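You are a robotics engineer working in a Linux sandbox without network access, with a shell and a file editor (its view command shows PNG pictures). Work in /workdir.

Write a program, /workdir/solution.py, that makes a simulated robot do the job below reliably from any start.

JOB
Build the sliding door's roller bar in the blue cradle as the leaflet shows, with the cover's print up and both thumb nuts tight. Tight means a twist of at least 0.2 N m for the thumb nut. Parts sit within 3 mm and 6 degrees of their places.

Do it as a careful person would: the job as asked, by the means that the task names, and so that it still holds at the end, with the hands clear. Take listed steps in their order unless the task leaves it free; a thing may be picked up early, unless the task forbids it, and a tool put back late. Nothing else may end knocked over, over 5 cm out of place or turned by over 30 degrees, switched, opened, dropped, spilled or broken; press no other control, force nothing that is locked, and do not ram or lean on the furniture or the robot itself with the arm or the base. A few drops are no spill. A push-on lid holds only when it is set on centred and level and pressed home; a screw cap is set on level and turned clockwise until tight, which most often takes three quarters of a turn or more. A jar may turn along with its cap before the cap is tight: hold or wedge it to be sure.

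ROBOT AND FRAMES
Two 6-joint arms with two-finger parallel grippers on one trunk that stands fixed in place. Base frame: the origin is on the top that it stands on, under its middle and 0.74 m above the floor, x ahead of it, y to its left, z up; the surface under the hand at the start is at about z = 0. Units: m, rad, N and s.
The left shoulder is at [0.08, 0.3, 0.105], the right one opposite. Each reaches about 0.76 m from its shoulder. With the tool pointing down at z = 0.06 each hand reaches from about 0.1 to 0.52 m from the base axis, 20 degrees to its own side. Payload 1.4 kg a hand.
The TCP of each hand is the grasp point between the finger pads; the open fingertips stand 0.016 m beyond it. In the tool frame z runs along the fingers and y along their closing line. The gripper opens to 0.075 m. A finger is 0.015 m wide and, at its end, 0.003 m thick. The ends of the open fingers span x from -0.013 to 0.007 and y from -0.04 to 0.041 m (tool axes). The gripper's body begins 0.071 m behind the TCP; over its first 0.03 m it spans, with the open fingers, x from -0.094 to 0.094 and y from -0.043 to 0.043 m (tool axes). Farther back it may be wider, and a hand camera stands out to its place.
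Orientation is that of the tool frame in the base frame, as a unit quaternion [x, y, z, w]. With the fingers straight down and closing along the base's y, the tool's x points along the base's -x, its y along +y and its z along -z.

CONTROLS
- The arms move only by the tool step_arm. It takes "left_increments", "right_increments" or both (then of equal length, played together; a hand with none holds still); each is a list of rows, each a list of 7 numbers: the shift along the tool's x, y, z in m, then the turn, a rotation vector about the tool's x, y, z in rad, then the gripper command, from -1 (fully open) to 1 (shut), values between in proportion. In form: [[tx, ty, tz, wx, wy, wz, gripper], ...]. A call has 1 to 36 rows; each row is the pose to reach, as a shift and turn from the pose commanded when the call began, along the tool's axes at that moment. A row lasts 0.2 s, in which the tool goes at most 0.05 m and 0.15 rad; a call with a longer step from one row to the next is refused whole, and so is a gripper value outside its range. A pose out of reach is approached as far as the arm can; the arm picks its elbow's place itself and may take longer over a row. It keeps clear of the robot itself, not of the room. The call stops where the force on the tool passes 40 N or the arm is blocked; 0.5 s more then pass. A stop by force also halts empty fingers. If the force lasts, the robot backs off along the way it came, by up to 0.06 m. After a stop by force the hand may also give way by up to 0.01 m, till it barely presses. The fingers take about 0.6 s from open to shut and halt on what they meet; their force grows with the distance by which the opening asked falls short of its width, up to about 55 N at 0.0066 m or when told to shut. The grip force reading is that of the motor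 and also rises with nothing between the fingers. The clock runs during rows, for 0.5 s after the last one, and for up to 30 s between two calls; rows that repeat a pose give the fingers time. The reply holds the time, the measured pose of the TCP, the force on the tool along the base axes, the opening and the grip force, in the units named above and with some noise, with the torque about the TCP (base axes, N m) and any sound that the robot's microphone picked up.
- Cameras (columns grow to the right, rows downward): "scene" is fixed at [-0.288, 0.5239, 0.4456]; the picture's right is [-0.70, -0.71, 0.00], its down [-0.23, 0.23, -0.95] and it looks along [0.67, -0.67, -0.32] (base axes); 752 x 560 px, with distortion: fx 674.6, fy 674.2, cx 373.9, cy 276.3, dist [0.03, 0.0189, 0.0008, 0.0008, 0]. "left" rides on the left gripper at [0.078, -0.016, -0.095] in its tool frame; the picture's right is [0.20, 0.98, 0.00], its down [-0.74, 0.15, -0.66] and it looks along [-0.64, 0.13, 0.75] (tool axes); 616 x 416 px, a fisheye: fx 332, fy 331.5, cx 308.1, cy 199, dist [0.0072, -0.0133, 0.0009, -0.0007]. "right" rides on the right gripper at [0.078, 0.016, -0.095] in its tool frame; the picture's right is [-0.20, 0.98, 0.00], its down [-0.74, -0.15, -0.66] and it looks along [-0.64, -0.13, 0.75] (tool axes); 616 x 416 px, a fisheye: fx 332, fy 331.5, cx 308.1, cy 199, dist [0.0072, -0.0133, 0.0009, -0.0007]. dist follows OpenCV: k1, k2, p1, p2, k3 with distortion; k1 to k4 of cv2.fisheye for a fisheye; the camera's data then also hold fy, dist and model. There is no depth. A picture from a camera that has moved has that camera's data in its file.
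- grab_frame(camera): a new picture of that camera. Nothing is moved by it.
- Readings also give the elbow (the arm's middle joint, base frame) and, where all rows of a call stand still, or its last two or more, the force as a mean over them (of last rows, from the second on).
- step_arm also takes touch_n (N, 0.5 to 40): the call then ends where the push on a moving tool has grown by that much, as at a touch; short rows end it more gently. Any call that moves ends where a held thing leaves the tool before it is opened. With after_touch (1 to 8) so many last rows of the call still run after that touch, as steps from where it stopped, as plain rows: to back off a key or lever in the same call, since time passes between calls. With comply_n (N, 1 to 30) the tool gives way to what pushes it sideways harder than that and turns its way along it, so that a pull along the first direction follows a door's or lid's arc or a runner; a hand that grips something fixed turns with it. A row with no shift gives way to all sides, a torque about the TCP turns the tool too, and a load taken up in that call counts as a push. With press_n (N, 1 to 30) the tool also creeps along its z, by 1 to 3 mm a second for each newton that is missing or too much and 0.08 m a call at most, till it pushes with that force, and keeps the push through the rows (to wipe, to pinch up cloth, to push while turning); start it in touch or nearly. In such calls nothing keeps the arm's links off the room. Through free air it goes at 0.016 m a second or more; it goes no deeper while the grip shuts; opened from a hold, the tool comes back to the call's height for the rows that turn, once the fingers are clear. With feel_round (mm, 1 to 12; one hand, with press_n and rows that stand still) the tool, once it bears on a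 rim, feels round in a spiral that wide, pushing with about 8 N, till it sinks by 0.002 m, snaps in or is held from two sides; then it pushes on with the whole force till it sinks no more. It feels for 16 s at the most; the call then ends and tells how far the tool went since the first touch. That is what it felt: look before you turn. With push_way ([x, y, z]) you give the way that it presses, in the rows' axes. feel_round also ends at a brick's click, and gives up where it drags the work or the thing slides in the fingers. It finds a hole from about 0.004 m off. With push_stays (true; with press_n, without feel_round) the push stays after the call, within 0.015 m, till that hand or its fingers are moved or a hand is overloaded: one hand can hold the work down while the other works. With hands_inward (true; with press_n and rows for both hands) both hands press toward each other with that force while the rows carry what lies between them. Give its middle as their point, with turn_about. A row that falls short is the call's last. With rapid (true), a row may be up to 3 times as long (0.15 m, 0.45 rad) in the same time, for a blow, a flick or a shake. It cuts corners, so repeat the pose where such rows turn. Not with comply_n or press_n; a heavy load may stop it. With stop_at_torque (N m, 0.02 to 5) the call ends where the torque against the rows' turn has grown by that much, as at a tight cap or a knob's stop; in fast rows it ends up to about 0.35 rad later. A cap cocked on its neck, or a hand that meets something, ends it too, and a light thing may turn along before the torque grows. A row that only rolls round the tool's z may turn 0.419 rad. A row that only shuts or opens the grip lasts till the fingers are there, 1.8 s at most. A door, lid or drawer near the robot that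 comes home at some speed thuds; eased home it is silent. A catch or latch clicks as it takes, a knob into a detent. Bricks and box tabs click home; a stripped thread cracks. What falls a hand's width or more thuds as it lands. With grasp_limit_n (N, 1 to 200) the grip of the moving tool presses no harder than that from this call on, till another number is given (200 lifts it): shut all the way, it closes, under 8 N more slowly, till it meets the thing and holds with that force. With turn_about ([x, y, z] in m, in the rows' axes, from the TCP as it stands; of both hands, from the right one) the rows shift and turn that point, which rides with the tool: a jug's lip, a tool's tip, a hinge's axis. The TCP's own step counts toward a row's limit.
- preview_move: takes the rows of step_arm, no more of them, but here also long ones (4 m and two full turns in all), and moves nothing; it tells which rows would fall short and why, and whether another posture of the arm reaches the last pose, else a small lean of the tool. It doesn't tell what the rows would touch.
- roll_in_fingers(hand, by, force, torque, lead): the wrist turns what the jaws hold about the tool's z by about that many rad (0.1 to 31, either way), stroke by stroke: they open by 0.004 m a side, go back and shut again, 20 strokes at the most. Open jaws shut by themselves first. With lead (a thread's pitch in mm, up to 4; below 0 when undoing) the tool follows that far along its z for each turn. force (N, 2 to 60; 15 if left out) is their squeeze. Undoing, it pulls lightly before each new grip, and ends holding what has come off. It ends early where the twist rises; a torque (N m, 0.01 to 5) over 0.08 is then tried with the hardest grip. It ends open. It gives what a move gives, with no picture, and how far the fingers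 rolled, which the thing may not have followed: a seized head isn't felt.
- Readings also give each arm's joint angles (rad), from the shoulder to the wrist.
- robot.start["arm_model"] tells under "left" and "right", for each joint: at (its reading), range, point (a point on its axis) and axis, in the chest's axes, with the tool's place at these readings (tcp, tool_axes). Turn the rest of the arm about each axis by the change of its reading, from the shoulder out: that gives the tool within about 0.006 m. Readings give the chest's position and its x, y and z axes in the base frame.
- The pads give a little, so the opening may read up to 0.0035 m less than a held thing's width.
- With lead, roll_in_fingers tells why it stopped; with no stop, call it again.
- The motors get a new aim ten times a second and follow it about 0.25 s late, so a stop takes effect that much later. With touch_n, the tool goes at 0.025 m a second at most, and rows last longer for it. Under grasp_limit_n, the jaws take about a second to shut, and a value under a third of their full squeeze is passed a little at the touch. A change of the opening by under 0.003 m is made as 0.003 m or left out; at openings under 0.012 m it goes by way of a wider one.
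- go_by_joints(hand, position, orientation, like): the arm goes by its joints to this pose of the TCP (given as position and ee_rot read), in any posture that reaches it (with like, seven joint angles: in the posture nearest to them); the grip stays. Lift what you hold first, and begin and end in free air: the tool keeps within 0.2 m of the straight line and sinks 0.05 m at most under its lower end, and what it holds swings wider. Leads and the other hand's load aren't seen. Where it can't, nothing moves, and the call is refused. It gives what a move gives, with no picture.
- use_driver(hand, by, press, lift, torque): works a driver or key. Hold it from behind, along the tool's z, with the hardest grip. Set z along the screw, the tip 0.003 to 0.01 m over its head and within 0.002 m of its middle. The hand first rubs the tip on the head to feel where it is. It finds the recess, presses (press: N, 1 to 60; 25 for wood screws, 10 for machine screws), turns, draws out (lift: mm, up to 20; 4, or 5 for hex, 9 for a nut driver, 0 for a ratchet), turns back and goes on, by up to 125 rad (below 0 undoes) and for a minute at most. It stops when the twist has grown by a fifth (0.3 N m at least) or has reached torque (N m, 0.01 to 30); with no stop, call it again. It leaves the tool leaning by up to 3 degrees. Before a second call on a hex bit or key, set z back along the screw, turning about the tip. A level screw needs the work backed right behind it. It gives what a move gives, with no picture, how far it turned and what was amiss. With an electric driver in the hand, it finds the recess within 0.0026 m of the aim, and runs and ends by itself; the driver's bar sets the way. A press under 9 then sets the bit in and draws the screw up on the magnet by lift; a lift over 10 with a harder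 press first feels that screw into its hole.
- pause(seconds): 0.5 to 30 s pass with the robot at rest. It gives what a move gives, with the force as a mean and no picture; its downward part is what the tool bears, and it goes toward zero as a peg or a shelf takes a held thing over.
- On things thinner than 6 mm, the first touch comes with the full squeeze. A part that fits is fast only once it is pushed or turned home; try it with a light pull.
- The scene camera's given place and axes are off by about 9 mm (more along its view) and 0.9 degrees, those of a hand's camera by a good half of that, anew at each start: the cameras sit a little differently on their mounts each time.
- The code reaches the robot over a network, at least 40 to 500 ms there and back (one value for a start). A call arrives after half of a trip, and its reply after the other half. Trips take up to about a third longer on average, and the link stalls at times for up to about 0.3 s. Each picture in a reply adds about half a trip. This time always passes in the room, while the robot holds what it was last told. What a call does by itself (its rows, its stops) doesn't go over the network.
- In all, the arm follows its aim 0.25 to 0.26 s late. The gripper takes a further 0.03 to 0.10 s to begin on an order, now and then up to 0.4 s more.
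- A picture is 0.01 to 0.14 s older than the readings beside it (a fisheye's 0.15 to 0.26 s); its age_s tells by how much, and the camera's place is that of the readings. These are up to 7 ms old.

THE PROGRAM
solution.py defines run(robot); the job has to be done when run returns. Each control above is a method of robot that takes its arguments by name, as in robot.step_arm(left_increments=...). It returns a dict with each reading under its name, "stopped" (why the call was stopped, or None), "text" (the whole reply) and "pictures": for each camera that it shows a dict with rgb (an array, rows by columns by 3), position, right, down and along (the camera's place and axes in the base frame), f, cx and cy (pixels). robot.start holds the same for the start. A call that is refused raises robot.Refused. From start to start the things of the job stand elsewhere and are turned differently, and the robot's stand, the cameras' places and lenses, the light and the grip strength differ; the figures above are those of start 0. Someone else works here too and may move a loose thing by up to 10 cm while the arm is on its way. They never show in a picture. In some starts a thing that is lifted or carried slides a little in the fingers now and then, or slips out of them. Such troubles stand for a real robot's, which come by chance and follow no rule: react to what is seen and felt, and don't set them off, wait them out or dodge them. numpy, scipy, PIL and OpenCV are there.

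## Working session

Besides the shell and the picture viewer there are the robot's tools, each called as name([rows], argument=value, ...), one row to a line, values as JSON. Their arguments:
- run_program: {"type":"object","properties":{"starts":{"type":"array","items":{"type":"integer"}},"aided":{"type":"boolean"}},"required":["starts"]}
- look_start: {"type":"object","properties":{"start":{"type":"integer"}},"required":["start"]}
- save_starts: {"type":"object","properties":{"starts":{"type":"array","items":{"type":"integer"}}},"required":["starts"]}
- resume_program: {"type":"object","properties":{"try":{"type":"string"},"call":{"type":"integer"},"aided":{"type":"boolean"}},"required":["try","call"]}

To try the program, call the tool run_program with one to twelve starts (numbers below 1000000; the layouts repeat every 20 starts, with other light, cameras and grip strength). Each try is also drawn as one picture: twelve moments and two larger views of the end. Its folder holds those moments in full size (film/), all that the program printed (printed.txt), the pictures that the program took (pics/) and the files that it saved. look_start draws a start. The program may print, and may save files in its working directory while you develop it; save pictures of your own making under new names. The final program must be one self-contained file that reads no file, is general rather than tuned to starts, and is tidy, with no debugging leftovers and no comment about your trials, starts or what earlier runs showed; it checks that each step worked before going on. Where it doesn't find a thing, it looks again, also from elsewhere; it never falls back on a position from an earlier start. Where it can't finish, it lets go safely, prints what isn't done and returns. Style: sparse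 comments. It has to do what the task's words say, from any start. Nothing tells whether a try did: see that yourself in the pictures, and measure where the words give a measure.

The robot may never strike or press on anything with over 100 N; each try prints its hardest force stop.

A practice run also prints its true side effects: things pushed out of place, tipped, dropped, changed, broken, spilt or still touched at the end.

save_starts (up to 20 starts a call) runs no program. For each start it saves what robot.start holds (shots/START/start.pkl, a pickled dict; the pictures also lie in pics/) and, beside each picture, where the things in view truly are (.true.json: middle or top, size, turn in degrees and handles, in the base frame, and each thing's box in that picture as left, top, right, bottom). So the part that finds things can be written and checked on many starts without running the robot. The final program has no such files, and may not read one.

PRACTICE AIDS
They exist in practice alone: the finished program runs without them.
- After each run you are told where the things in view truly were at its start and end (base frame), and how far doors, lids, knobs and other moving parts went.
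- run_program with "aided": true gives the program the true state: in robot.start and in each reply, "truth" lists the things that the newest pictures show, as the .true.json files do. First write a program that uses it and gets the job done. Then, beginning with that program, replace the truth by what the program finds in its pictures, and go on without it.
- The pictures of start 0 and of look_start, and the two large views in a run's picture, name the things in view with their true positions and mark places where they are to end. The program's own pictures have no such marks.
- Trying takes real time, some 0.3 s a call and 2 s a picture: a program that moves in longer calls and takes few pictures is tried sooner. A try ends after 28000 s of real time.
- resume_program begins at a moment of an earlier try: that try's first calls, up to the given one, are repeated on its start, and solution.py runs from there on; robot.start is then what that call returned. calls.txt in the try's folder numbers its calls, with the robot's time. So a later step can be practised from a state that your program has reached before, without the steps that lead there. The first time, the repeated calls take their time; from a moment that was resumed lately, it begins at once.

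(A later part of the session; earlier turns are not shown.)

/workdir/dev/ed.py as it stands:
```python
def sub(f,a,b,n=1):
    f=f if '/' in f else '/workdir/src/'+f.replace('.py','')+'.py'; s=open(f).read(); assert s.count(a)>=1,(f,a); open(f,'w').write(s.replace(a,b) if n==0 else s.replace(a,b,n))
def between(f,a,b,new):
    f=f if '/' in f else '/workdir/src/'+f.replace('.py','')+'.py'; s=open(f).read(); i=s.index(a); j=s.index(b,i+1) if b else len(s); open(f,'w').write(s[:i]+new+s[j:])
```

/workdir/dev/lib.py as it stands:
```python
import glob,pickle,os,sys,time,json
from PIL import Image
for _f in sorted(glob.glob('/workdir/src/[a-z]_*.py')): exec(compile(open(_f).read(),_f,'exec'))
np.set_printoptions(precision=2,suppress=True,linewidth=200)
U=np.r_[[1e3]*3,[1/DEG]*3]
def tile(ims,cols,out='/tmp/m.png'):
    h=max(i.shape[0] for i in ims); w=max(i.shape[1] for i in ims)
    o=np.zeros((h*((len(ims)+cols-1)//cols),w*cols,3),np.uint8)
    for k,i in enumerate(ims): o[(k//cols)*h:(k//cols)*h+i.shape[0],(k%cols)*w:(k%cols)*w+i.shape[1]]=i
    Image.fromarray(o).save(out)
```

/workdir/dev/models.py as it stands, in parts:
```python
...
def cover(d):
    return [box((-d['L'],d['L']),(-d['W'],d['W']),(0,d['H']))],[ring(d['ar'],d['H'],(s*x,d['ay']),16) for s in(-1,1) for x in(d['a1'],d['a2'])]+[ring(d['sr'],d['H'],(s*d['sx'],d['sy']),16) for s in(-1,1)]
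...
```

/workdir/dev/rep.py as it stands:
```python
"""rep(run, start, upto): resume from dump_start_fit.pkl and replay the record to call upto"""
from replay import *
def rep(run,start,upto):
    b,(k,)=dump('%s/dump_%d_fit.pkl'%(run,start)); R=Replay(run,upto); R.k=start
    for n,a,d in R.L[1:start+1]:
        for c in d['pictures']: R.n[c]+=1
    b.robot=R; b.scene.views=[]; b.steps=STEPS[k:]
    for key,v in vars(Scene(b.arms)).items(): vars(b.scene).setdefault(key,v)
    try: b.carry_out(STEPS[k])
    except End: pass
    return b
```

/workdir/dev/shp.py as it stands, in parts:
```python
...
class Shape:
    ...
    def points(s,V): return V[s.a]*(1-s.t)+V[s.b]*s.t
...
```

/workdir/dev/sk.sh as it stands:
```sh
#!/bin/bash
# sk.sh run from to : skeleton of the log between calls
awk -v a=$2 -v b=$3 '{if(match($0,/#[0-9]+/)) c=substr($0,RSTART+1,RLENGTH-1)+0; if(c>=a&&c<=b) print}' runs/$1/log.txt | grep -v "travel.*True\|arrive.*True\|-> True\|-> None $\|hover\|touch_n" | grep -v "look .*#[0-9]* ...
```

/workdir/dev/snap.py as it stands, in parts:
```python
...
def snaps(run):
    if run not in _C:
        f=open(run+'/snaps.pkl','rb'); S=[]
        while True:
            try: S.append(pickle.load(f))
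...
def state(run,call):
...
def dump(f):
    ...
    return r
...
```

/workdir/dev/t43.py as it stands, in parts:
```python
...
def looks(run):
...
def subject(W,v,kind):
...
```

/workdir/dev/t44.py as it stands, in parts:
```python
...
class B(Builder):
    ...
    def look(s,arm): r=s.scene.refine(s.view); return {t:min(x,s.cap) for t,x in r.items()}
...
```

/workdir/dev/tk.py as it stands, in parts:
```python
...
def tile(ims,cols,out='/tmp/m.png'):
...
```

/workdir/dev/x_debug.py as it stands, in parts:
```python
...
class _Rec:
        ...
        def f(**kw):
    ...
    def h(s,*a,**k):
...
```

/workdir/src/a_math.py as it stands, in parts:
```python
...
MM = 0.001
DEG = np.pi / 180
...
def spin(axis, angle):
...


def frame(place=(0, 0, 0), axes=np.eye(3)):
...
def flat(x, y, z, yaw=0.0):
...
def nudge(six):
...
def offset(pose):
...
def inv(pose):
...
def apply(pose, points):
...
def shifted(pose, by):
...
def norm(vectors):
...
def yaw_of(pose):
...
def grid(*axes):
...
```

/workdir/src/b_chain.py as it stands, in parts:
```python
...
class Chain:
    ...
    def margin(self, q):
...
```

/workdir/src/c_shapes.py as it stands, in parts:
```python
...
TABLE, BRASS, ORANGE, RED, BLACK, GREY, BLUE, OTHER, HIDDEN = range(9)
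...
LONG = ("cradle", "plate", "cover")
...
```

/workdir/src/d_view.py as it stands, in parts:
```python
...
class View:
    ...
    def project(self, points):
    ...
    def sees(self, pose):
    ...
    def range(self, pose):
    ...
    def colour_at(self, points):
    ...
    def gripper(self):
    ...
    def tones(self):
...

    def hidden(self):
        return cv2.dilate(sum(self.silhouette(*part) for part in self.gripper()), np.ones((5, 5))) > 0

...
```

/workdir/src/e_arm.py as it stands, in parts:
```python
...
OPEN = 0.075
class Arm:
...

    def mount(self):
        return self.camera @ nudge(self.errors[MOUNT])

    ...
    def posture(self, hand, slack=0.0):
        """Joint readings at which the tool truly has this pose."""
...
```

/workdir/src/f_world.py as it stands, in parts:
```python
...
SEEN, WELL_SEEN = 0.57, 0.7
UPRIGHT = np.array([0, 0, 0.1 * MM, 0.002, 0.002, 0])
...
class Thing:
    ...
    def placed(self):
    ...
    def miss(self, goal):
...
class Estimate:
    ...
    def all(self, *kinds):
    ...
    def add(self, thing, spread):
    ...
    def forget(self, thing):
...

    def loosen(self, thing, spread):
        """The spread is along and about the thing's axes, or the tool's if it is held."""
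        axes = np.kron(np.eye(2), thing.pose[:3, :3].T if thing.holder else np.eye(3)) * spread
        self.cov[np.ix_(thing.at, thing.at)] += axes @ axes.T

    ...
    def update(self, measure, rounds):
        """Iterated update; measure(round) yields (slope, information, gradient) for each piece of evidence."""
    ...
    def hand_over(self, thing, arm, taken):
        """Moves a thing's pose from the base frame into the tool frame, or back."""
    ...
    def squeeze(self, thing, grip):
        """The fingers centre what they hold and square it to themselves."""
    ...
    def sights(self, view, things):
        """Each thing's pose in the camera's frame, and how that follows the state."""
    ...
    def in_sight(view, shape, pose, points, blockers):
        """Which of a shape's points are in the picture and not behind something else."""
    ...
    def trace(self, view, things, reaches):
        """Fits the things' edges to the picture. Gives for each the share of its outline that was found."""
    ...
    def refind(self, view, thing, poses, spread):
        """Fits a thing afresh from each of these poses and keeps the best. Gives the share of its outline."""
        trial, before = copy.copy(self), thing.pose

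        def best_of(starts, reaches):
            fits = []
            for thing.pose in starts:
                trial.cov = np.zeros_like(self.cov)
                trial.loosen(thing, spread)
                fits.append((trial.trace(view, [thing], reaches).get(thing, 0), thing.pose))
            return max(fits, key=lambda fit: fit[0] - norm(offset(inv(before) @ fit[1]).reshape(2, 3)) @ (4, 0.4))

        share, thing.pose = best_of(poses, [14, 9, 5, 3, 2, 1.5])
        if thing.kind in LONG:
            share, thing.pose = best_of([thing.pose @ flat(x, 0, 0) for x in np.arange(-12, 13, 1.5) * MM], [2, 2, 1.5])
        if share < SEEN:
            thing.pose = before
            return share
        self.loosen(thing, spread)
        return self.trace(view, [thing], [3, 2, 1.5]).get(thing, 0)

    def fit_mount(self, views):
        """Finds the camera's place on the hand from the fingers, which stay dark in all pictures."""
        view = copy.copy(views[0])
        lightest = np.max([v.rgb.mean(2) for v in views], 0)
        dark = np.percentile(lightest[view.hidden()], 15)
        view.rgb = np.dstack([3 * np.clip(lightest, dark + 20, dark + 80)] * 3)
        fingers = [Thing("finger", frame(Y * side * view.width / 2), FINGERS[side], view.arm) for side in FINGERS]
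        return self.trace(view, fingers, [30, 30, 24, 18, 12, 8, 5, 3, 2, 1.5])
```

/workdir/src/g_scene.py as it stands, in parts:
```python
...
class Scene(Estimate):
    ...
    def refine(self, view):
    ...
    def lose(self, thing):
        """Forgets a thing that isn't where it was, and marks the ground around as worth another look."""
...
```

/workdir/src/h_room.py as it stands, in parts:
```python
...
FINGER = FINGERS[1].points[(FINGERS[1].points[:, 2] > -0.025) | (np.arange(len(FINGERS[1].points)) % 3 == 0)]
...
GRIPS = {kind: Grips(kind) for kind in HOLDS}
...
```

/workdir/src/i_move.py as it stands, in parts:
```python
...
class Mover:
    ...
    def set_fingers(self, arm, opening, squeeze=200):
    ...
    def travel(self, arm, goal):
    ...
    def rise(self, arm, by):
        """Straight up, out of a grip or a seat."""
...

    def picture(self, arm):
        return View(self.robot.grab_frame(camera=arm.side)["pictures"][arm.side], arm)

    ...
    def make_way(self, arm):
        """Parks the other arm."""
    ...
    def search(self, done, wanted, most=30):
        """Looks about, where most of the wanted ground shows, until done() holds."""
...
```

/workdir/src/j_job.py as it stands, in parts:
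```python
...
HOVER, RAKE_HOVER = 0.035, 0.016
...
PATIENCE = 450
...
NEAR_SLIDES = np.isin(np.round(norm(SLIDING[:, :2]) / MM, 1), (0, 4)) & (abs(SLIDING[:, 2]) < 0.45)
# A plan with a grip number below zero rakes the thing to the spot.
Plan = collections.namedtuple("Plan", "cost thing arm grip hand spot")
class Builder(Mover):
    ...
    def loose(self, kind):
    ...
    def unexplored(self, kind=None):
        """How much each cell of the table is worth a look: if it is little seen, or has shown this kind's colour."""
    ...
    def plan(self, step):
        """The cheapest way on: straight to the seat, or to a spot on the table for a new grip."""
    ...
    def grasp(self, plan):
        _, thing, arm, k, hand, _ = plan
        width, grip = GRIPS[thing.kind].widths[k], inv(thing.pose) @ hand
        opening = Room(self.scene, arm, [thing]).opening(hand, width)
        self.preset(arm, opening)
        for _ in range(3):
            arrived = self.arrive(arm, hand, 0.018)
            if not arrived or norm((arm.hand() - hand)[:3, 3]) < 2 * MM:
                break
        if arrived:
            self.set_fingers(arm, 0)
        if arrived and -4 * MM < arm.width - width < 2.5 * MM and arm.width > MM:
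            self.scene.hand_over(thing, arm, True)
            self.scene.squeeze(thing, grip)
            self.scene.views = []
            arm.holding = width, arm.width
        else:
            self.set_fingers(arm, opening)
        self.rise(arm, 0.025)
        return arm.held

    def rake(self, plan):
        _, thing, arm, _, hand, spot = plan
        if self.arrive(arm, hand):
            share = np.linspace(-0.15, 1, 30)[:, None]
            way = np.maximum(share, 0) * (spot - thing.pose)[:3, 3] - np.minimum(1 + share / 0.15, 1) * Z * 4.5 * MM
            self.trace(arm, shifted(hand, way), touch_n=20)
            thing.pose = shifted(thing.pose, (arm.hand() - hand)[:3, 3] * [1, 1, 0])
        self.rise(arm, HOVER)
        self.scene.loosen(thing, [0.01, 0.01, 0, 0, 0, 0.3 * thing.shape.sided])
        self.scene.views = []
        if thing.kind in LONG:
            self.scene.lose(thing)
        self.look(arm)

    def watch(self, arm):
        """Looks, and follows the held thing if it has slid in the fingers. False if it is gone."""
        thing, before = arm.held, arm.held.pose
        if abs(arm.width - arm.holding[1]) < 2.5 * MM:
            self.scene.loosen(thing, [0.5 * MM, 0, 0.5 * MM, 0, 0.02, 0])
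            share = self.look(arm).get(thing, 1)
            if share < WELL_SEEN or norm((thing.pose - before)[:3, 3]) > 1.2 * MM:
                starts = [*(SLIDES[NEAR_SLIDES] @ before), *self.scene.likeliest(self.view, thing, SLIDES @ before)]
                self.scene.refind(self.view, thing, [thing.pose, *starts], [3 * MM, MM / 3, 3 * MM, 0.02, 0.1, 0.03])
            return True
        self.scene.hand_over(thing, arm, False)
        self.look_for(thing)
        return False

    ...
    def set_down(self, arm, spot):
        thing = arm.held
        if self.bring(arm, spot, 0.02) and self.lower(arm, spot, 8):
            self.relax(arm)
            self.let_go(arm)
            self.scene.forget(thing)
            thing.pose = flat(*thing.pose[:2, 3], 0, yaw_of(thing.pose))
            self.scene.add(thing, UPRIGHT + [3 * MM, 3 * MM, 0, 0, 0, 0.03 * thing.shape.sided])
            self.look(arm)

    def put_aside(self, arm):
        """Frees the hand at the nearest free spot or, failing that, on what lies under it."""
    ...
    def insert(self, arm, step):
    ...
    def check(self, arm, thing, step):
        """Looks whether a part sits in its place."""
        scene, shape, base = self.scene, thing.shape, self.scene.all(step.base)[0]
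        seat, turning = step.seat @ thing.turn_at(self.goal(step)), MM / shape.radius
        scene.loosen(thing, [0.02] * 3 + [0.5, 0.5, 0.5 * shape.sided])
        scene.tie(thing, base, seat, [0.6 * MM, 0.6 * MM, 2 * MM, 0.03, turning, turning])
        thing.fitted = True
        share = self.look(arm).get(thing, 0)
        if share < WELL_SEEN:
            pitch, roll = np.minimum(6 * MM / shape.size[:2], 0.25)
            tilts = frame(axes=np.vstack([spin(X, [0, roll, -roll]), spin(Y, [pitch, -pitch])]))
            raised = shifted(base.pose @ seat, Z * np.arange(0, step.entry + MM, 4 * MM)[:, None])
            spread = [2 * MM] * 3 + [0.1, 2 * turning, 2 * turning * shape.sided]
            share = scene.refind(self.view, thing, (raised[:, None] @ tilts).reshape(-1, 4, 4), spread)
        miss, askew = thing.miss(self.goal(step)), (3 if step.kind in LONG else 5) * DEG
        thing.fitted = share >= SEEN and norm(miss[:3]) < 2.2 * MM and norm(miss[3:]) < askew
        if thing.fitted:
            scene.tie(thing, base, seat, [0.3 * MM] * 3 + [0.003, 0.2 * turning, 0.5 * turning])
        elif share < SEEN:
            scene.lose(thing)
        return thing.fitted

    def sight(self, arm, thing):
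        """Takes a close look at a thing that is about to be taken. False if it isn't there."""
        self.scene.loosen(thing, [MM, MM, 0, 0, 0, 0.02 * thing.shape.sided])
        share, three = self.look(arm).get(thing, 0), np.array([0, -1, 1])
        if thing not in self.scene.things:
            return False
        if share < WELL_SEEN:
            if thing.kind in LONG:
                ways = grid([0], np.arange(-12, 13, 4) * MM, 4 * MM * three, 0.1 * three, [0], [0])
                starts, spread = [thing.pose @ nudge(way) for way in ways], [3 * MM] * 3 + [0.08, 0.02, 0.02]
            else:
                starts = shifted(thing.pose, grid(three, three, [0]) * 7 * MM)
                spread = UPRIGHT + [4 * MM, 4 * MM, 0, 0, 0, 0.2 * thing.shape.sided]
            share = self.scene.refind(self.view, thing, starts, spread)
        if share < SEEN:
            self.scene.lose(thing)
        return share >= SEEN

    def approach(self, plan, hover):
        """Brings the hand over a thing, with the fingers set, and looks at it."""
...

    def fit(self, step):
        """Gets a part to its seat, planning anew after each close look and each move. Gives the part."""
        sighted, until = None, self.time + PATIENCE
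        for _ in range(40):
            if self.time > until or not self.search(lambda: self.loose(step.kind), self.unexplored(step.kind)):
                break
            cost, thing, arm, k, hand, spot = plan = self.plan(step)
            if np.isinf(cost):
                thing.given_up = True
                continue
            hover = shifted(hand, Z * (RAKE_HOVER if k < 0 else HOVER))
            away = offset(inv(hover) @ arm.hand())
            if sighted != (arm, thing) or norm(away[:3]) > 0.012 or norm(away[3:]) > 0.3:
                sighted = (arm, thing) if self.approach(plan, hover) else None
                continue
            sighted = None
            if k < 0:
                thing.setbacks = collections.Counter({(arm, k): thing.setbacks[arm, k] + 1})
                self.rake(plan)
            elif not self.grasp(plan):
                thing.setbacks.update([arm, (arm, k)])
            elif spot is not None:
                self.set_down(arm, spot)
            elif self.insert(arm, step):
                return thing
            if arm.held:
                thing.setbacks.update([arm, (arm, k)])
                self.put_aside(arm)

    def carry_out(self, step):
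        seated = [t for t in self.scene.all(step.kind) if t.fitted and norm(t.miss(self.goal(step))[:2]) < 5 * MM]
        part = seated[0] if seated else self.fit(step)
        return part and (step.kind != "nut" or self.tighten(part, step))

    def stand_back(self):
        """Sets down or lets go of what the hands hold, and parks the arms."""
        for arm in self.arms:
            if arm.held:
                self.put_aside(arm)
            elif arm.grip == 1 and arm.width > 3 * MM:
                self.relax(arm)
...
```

```bash
cd /workdir && cat > dev/t45.py <<'E'
from t43 import *
ims=[]
P=grid(np.arange(-50,50,0.5),np.arange(-23,23,0.5),[4])*MM
Q=grid(np.arange(-28,28.1,0.7),np.arange(2,16,0.7),[4])*MM
for run in sys.argv[1:]:
    S,L=snaps(run); o=[]
    for what,kind,c in looks(run):
        if kind!='cover' or what=='hover': continue
        W,v=state(run,c); t=subject(W,v,kind); W.refine(v); (pose,_),=W.sights(v,[t])
        tilt=[x['tilt'] for x in L[c][2]['truth'] if 'cover' in x['name']]
        px=v.project(apply(pose,P)).reshape(200,92,2).astype(np.float32)
        if what=='sight' and (run[5:8]=='031' or tilt and tilt[0]>90): ims.append(cv2.remap(v.rgb,px,None,cv2.INTER_LINEAR).transpose(1,0,2)[::-1])
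        g=cv2.GaussianBlur(v.rgb.mean(2),(0,0),0.8); dark=cv2.morphologyEx(g,cv2.MORPH_BLACKHAT,np.ones((7,7)))/(g+8)
        ok=W.in_sight(v,t.shape,pose,Q,v.gripper()); col,row=v.project(apply(pose,Q[ok])).round().astype(int).T
        o.append('%s%s %.2f(%.1f)'%(what[0],'DOWN' if tilt and tilt[0]>90 else '',np.percentile(dark[row,col],80),ok.mean()))
    print(run[-3:],' '.join(o))
tile(ims,5)
E
OMP_NUM_THREADS=1 python3 dev/t45.py runs/03[012]*
```

```text
t82 s 0.18(1.0) s 0.21(1.0) c 0.18(1.0)
t85 s 0.13(1.0)
t88 s 0.17(1.0)
t90 s 0.16(1.0) s 0.16(1.0)
t93 s 0.14(1.0)
t96 s 0.15(1.0) s 0.16(1.0) s 0.14(1.0)
102 s 0.15(1.0) c 0.15(1.0)
105 s 0.18(1.0) c 0.18(1.0)
108 s 0.14(1.0) s 0.15(1.0) c 0.14(1.0)
110 s 0.17(1.0) c 0.17(1.0)
111 s 0.16(1.0) c 0.14(1.0)
112 s 0.15(1.0) c 0.14(1.0)
113 s 0.16(1.0) c 0.16(1.0)
114 s 0.20(1.0) c 0.20(1.0)
116 s 0.20(1.0) c 0.19(1.0)
119 s 0.16(1.0) c 0.17(1.0)
120 s 0.15(1.0) s 0.11(1.0) s 0.15(1.0) sDOWN 0.00(1.0) sDOWN 0.01(1.0) cDOWN 0.00(1.0)
123 
124 s 0.10(1.0) s 0.11(1.0) s 0.13(1.0) s 0.01(0.4) sDOWN 0.01(1.0) sDOWN 0.01(1.0) cDOWN 0.01(1.0)
126 
127 s 0.11(1.0) s 0.13(1.0) s 0.12(1.0) s 0.13(1.0) s 0.17(1.0) c 0.15(1.0)
129 s 0.16(1.0) sDOWN 0.01(1.0) sDOWN 0.01(1.0)
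135 
137 s 0.14(1.0) s 0.14(1.0) s 0.19(1.0) sDOWN 0.01(1.0) sDOWN 0.00(1.0) cDOWN 0.00(1.0)
138 s 0.18(1.0) s 0.20(1.0) s 0.26(1.0) s 0.18(1.0) c 0.17(1.0)
139 s 0.20(1.0) s 0.17(1.0)
```

View /tmp/m.png

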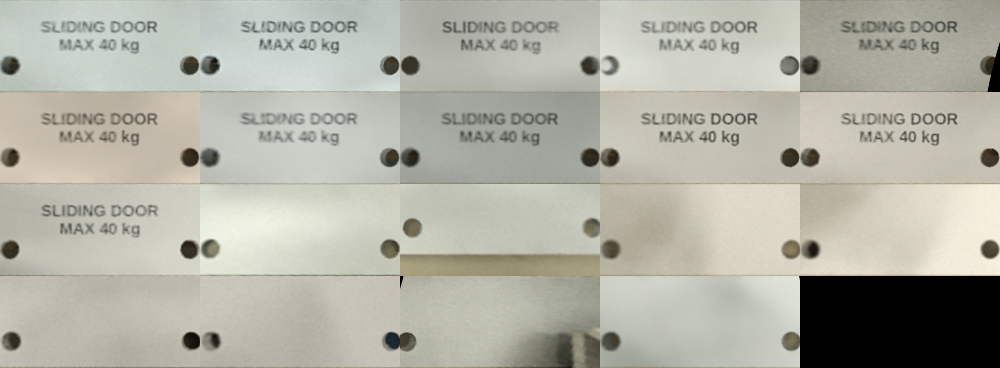

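```bash
cd /workdir; cat src/b_chain.py; sed -n 1,92p src/a_math.py | grep -v '^$'
```

```text
# ---------------------------------------------------------------- kinematics

ACTIVE = [0, 1, 3, 4, 5, 6]


class Chain:
    """An arm's nominal kinematics. Joint vectors and poses may come in stacks."""

    def __init__(self, model, chest):
        self.limits = np.array(model["range"])[ACTIVE]
        self.points = np.array(model["point"])[ACTIVE] + chest
        self.axes = unit(np.array(model["axis"])[ACTIVE])
        tool_axes = Rotation.from_matrix(np.array(model["tool_axes"]).T).as_matrix()
        self.home = frame(np.array(model["tcp"]) + chest, tool_axes)
        self.axes, self.points, self.home = self.joints(-np.array(model["at"])[ACTIVE])
        self.foot = self.points[0] * [1, 1, 0]
        self.straight = -np.arctan2(*(self.points[3] - self.points[2])[[0, 2]])
        self.limits[2, 0] = self.straight

    def joints(self, q):
        pose, axes, points = np.eye(4), [], []
        for j, (axis, point) in enumerate(zip(self.axes, self.points)):
            turn = spin(axis, q[..., j])
            pose = pose @ frame(point - turn @ point, turn)
            axes.append(pose[..., :3, :3] @ axis)
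            points.append(pose[..., :3, :3] @ point + pose[..., :3, 3])
        return np.stack(axes, -2), np.stack(points, -2), pose @ self.home

    def tool(self, q):
        return self.joints(q)[2]

    def jacobian(self, q):
        """Shift and turn of the tool, in its own axes, for each joint."""
        axes, points, tool = self.joints(q)
        return np.vstack([(np.cross(axes, tool[:3, 3] - points) @ tool[:3, :3]).T, (axes @ tool[:3, :3]).T])

    def weight(self, q):
        """Rough gravity torque on each joint."""
        axes, points, tool = self.joints(q)
        hand = tool[..., :3, 3] - 0.11 * tool[..., :3, 2]
        masses = [(1, 1.4, points[..., 1:3, :].mean(-2)), (2, 0.9, points[..., 2:4, :].mean(-2)),
                  (3, 0.45, points[..., 4, :]), (5, 0.9, hand)]
        return sum((np.cross(at[..., None, :] - points, -9.8 * mass * Z) * axes).sum(-1) * (np.arange(6) <= last)
                   for last, mass, at in masses)

    def solve(self, tool):
        """Joint angles for a tool pose, elbow up; nan where it is out of reach."""
        p = self.points
        hub = np.array([p[5, 0], p[0, 1], p[4, 2]])
        wrist = (tool @ inv(self.home) @ np.r_[hub, 1])[..., :3] - self.foot
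        heading = np.arctan2(wrist[..., 1], wrist[..., 0])
        axes = spin(Z, -heading) @ tool[..., :3, :3]
        along = axes[..., :, 2]
        pitch = np.arctan2(along[..., 0], along[..., 2]) % (2 * np.pi)
        swing = np.arccos(np.clip(along[..., 1] * self.home[1, 2], -1, 1))
        rest = (spin(Y, pitch) @ spin(self.axes[4], swing)).swapaxes(-1, -2) @ axes @ self.home[:3, :3].T
        roll = np.arctan2(rest[..., 0, 2], rest[..., 0, 0]) * self.axes[5, 1]
        upper, fore, short = p[2, 2] - p[1, 2], p[3] - p[2], hub[2] - p[3, 2]
        lower = np.hypot(fore[0], fore[2])
        out = norm(wrist[..., :2]) - short * np.sin(pitch) - (p[1, 0] - p[0, 0])
        up = wrist[..., 2] - short * np.cos(pitch) - p[1, 2]
        cos = (out ** 2 + up ** 2 - upper ** 2 - lower ** 2) / (2 * upper * lower)
        bend = np.arccos(np.where(abs(cos) < 1, cos, np.nan))
        shoulder = np.arctan2(out, up) - np.arctan2(lower * np.sin(bend), upper + lower * np.cos(bend))
        elbow = bend + self.straight
        return np.stack([heading * self.axes[0, 2], shoulder, elbow, pitch - shoulder - elbow, swing, roll], -1)

    def margin(self, q):
        return np.nan_to_num(np.minimum(q - self.limits[:, 0], self.limits[:, 1] - q).min(-1), nan=-1)
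import collections
import contextlib
import copy
import functools
import itertools
import cv2
import numpy as np
from scipy.spatial import ConvexHull
from scipy.spatial.transform import Rotation
MM = 0.001
DEG = np.pi / 180
X, Y, Z = np.eye(3)
DOWN = np.diag([-1.0, 1.0, -1.0])
# ---------------------------------------------------------------- geometry
def skew(vector):
    return np.cross(np.eye(3), vector)
def spin(axis, angle):
    angle = np.asarray(angle, float)[..., None, None]
    k = skew(axis)
    return np.eye(3) + np.sin(angle) * k + (1 - np.cos(angle)) * (k @ k)
def frame(place=(0, 0, 0), axes=np.eye(3)):
    place = np.asarray(place, float)
    pose = np.zeros(np.broadcast_shapes(place.shape[:-1], axes.shape[:-2]) + (4, 4))
    pose[..., :3, :3] = axes
    pose[..., :3, 3] = place
    pose[..., 3, 3] = 1
    return pose
def flat(x, y, z, yaw=0.0):
    return frame((x, y, z), spin(Z, yaw))
def nudge(six):
    return frame(six[:3], cv2.Rodrigues(np.array(six[3:], float))[0])
def offset(pose):
    return np.r_[pose[:3, 3], Rotation.from_matrix(pose[:3, :3]).as_rotvec()]
def adjoint(pose):
    out = np.zeros((6, 6))
    out[:3, :3] = out[3:, 3:] = pose[:3, :3]
    out[:3, 3:] = skew(pose[:3, 3]) @ pose[:3, :3]
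    return out
def inv(pose):
    return np.linalg.inv(pose)
def apply(pose, points):
    return np.asarray(points, float) @ pose[..., :3, :3].swapaxes(-1, -2) + (
        pose[:3, 3] if pose.ndim == 2 else pose[..., None, :3, 3])
def shifted(pose, by):
    return frame(pose[..., :3, 3] + by, pose[..., :3, :3])
def norm(vectors):
    return np.linalg.norm(vectors, axis=-1)
def unit(vectors):
    return vectors / (norm(vectors)[..., None] + 1e-12)
def wrap(angle):
    return (angle + np.pi) % (2 * np.pi) - np.pi
def yaw_of(pose):
    return np.arctan2(pose[1, 0], pose[0, 0])
def tilt_of(pose):
    return np.arccos(np.clip(pose[2, 2], -1, 1))
def grid(*axes):
    return np.stack(np.meshgrid(*axes, indexing="ij"), -1).reshape(-1, len(axes))
```

```bash
cd /workdir && python3 - <<'E'
import sys; sys.path.insert(0,'dev')
from ed import *
sub('j_job','''# A plan with a grip''','''PRINT = grid(np.arange(-28, 28, 0.7), np.arange(2, 16, 0.7), [4]) * MM
OVERTURNED = frame(Z * 4 * MM, spin(Y, np.pi))
# Poses of the cover, on edge between the arms, in which one hand may pass it to the other.
MEETINGS = np.array([flat(x, 0, z, yaw * DEG) @ frame(axes=spin(X, roll * DEG))
                     for x, z, yaw, roll in grid((0.3, 0.35, 0.4), (0.17, 0.23), range(0, 360, 15), (-90, 90))])
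# A plan with a grip''')
between('j_job','''        if arrived:
            self.set_fingers(arm, 0)''','''    def rake(self''','''        if not (arrived and self.close_on(arm, thing, grip, width)):
            self.set_fingers(arm, opening)
        self.rise(arm, 0.025)
        return arm.held

    def close_on(self, arm, thing, grip, width):
        self.set_fingers(arm, 0)
        if -4 * MM < arm.width - width < 2.5 * MM and arm.width > MM:
            self.scene.hand_over(thing, arm, True)
            self.scene.squeeze(thing, grip)
            self.scene.views = []
            arm.holding = width, arm.width
        return arm.held

    def face_down(self, thing):
        """Whether this is the cover, and the last picture shows no print on it."""
        if thing.kind == "cover":
            seen = apply(self.view.sees(thing.placed()), PRINT)
            seen = seen[self.view.colour_at(seen) != HIDDEN]
            return len(seen) > len(PRINT) / 3 and self.view.ink(seen) < 0.04

    def meeting(self, giver, taker):
        """The giver's tool pose and the taker's grip that leave both arms the most play."""
        grips, held = GRIPS["cover"], inv(giver.held.pose)
        fingers = apply(OVERTURNED @ grips.poses, FINGER[::5])[:, :, None] - apply(held, FINGER[::5])
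        play = np.minimum(*[arm.chain.margin(arm.posture(np.array([hands, hands @ frame(-Z * 0.06)]))).min(0)
                            for arm, hands in ((giver, MEETINGS[:, None] @ held),
                                               (taker, MEETINGS[:, None] @ OVERTURNED @ grips.poses))])
        play -= 0.03 * grips.costs + 0.5 * grips.pitches ** 2 + 9 * (norm(fingers[..., ::2]).min((1, 2)) < 0.015)
        where, k = np.unravel_index(play.argmax(), play.shape)
        return MEETINGS[where] @ held, grips.poses[k]

    def turn_over(self, giver):
        """Passes the cover to the other hand, which takes it by its other face. Gives the arm that has it then."""
        cover, (taker,) = giver.held, set(self.arms) - {giver}
        hand, grip = self.meeting(giver, taker)
        if not (self.travel(giver, giver.posture(hand)) and giver.holds()):
            return giver
        within, taker.grip = cover.pose, -1.0
        self.scene.hand_over(cover, giver, False)
        self.scene.reset(cover, cover.pose @ OVERTURNED, np.zeros(6))
        if self.travel(taker, taker.posture(cover.pose @ grip @ frame(-Z * 0.06))):
            for short in (0.025, -0.002):
                if self.scene.refind_long(self.picture(taker), cover) < SEEN:
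                    break
                self.glide(taker, cover.pose @ grip @ frame(-Z * short))
            else:
                self.close_on(taker, cover, grip, giver.holding[0])
            free = giver if taker.held else taker
            self.set_fingers(free, OPEN)
            self.glide(free, free.hand() @ frame(-Z * 0.05))
        if not taker.held:
            self.scene.reset(cover, giver.hand() @ within, [MM] * 3 + [0.02] * 3)
            self.scene.hand_over(cover, giver, True)
        self.make_way(cover.holder)
        return cover.holder

''')
sub('j_job','''        if abs(arm.width - arm.holding[1]) < 2.5 * MM:
''','''        if arm.holds():
''')
sub('e_arm','''    def mount(self):''','''    def holds(self):
        return abs(self.width - self.holding[1]) < 2.5 * MM

    def mount(self):''')
sub('j_job','''            self.scene.forget(thing)
            thing.pose = flat(*thing.pose[:2, 3], 0, yaw_of(thing.pose))
            self.scene.add(thing, UPRIGHT + [3 * MM, 3 * MM, 0, 0, 0, 0.03 * thing.shape.sided])
''','''            self.scene.reset(thing, flat(*thing.pose[:2, 3], 0, yaw_of(thing.pose)),
                             UPRIGHT + [3 * MM, 3 * MM, 0, 0, 0, 0.03 * thing.shape.sided])
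''')
sub('f_world','''    def loosen(self''','''    def reset(self, thing, pose, spread):
        thing.pose, self.cov[thing.at], self.cov[:, thing.at] = pose, 0, 0
        self.loosen(thing, spread)

    def loosen(self''')
sub('f_world','''    def fit_mount(self''','''    def refind_long(self, view, thing):
        ways = grid([0], np.arange(-12, 13, 4) * MM, (0, -4 * MM, 4 * MM), (0, -0.1, 0.1), [0], [0])
        return self.refind(view, thing, [thing.pose @ nudge(way) for way in ways], [3 * MM] * 3 + [0.08, 0.02, 0.02])

    def fit_mount(self''')
between('j_job','''        share, three = self.look''','''        if share < SEEN:
            self.scene.lose(thing)
        return share >= SEEN''','''        share = self.look(arm).get(thing, 0)
        if thing not in self.scene.things:
            return False
        if share < WELL_SEEN and thing.kind in LONG:
            share = self.scene.refind_long(self.view, thing)
        elif share < WELL_SEEN:
            starts = shifted(thing.pose, grid((0, -7, 7), (0, -7, 7), [0]) * MM)
            spread = UPRIGHT + [4 * MM, 4 * MM, 0, 0, 0, 0.2 * thing.shape.sided]
            share = self.scene.refind(self.view, thing, starts, spread)
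''')
sub('d_view','''    def hidden(self):''','''    def ink(self, points):
        """How much fine dark lines stand out at these points."""
        column, row = self.project(points).round().astype(int).T
        lines = cv2.morphologyEx(self.tones()[..., 0], cv2.MORPH_BLACKHAT, np.ones((7, 7)))
        return np.percentile(lines[row, column], 80)

    def hidden(self):''')
sub('i_move','''    def picture(self''','''    def glide(self, arm, hand):
        """A short, straight and slow way to a pose."""
        way = offset(inv(arm.hand()) @ hand)
        hands = np.array([arm.hand() @ nudge(way * share) for share in np.linspace(0, 1, 12)])
        return arm.chain.margin(arm.posture(hands)).min() > 0 and not self.trace(arm, hands)

    def picture(self''')
between('j_job','''    def fit(self, step):''','''    def carry_out''','''    def fit(self, step):
        """Gets a part to its seat, planning anew after each close look and each move. Gives the part."""
        sighted, until = [], self.time + PATIENCE
        for _ in range(40):
            if self.time > until or not self.search(lambda: self.loose(step.kind), self.unexplored(step.kind)):
                break
            cost, thing, arm, k, hand, _ = plan = self.plan(step)
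            if np.isinf(cost):
                thing.given_up = True
                continue
            hover, place = shifted(hand, Z * (RAKE_HOVER if k < 0 else HOVER)), thing.pose[:3, 3]
            away = offset(inv(hover) @ arm.hand())
            if sighted[-1:] != [(arm, thing)] or norm(away[:3]) > 0.012 or norm(away[3:]) > 0.3:
                sighted = sighted + [(arm, thing)] if self.approach(plan, hover) else []
                if len(sighted) < 4 or norm(thing.pose[:3, 3] - place) > MM:
                    continue
            sighted = []
            if self.act(plan, step):
                return thing

    def act(self, plan, step):
        """Carries out a plan. True if the part is in its seat after it."""
        _, thing, arm, k, _, spot = plan
        if k < 0:
            thing.setbacks = collections.Counter({(arm, k): thing.setbacks[arm, k] + 1})
            self.rake(plan)
            return False
        face_down = self.face_down(thing)
        taken = self.grasp(plan)
        if taken and face_down:
            self.put_aside(self.turn_over(arm))
        elif taken and spot is not None:
            self.set_down(arm, spot)
        elif taken and self.insert(arm, step):
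            return True
        if arm.held or not taken:
            thing.setbacks.update([arm, (arm, k)])
        if arm.held:
            self.put_aside(arm)
        return False

''')
sub('j_job','''        thing.fitted = share >= SEEN and norm(miss[:3]) < 2.2 * MM and norm(miss[3:]) < askew
''','''        in_place = norm(miss[:3]) < 2.2 * MM and norm(miss[3:]) < askew
        thing.fitted = share >= SEEN and in_place and not self.face_down(thing)
''')
E
cat > dev/t46.py <<'E'
from snap import *
b,a=dump(sorted(glob.glob('runs/031_start102/dump_312_fit.pkl'))[0]); c=b.scene.all('cover')[0]; G=GRIPS['cover']; print(b.arms[0].chain.limits.T)
for giver,taker in (b.arms,b.arms[::-1]):
    for k in range(3,len(G.poses),41):
        c.pose=inv(G.poses[k]); giver.held=c
        t=time.time(); h,g=b.meeting(giver,taker); th=h@c.pose@OVERTURNED@g
        print(giver.side[0],round(G.poses[k][0,3]*1e3),round(G.pitches[k]/DEG),'|',h[:3,3],giver.posture(h),round(g[0,3]*1e3),round(-np.arcsin(g[2,0])/DEG),taker.posture(th@frame(-Z*.06)),round(time.time()-t,1))
E
OMP_NUM_THREADS=1 python3 dev/t46.py
```

```text
[[-2.58 -1.54  0.24 -1.54  0.03 -2.06]
 [ 3.02  2.06  3.05  1.54  3.11  2.06]]
l 4 -20 | [0.4  0.01 0.23] [ 0.54 -0.08  2.48 -0.82  0.91 -1.52] 38 -10 [ 0.26 -0.01  2.41 -0.9   0.46 -1.56] 1.7
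l -5 -29 | [0.4  0.02 0.23] [ 0.46 -0.04  2.44 -0.83  0.73 -1.52] -40 0 [ 0.29 -0.08  2.48 -0.89  0.58 -1.57] 1.2
l -14 -37 | [0.42 0.01 0.23] [ 0.52 -0.01  2.42 -0.83  0.93 -1.52] 60 0 [ 0.26 -0.01  2.41 -0.9   0.54 -1.57] 1.2
l 13 -44 | [0.42 0.   0.23] [ 0.48  0.04  2.36 -0.83  0.74 -1.52] -60 0 [ 0.17  0.04  2.36 -0.88  0.72  1.57] 1.1
l 27 49 | [0.38 0.03 0.23] [ 0.31  0.11  2.29 -0.82  0.66  1.62] 20 0 [ 0.25 -0.08  2.47 -0.88  0.8   1.57] 1.0
l -47 45 | [0.36 0.03 0.23] [ 0.39 -0.09  2.49 -0.82  0.93  1.62] 0 0 [ 0.37 -0.23  2.59 -0.86  0.66 -1.57] 1.1
l 46 41 | [0.36 0.02 0.23] [ 0.38 -0.05  2.45 -0.82  0.85  1.62] 0 0 [ 0.21  0.08  2.31 -0.89  0.5   1.58] 1.0
l -65 36 | [0.34 0.03 0.23] [ 0.36 -0.07  2.47 -0.82  0.74  1.62] 0 0 [ 0.37 -0.23  2.59 -0.86  0.66 -1.57] 1.2
l -55 31 | [0.41 0.   0.23] [ 0.34  0.24  2.13 -0.79  0.64  1.63] 0 0 [ 0.25 -0.1   2.5  -0.88  0.54  1.58] 1.3
l 56 25 | [0.46 0.02 0.23] [ 0.29  0.29  2.06 -0.77  0.75  1.62] 2 -10 [ 0.31 -0.16  2.54 -0.88  0.51 -1.56] 1.4
r 4 -20 | [ 0.35 -0.01  0.23] [ 0.52 -0.17  2.55 -0.88  0.63 -1.56] 40 0 [ 0.16  0.06  2.34 -0.82  0.44  1.62] 1.5
r -5 -29 | [ 0.4  -0.02  0.23] [ 0.5  -0.07  2.46 -0.89  0.77 -1.57] -40 0 [ 0.26 -0.06  2.46 -0.83  0.54 -1.52] 1.2
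r -14 -37 | [ 0.42 -0.01  0.23] [ 0.56 -0.04  2.43 -0.89  0.97 -1.57] 60 0 [ 0.22  0.01  2.39 -0.83  0.51 -1.52] 1.2
r 13 -44 | [ 0.42 -0.    0.23] [ 0.51  0.02  2.38 -0.89  0.79 -1.57] -60 0 [ 0.35 -0.19  2.57 -0.8   0.9  -1.52] 0.9
r 27 49 | [ 0.38 -0.03  0.23] [ 0.34  0.08  2.31 -0.88  0.7   1.57] 21 10 [ 0.34 -0.2   2.58 -0.8   0.7  -1.52] 0.9
r -47 45 | [ 0.36 -0.03  0.23] [ 0.42 -0.12  2.51 -0.87  0.97  1.57] 0 0 [ 0.34 -0.2   2.57 -0.8   0.62 -1.52] 1.0
r 46 41 | [ 0.36 -0.02  0.23] [ 0.41 -0.08  2.47 -0.88  0.89  1.57] 0 0 [ 0.34 -0.2   2.57 -0.8   0.62 -1.52] 0.9
r -65 36 | [ 0.34 -0.03  0.23] [ 0.39 -0.1   2.49 -0.88  0.78  1.57] 0 0 [ 0.34 -0.2   2.57 -0.8   0.62 -1.52] 0.9
r -55 31 | [ 0.46 -0.    0.23] [ 0.33  0.37  1.94 -0.8   0.64  1.58] 0 0 [ 0.34 -0.2   2.57 -0.8   0.62 -1.52] 1.0
r 56 25 | [ 0.46 -0.02  0.23] [ 0.32  0.27  2.08 -0.84  0.79  1.57] 2 -10 [ 0.28 -0.13  2.52 -0.82  0.48 -1.52] 1.0
```

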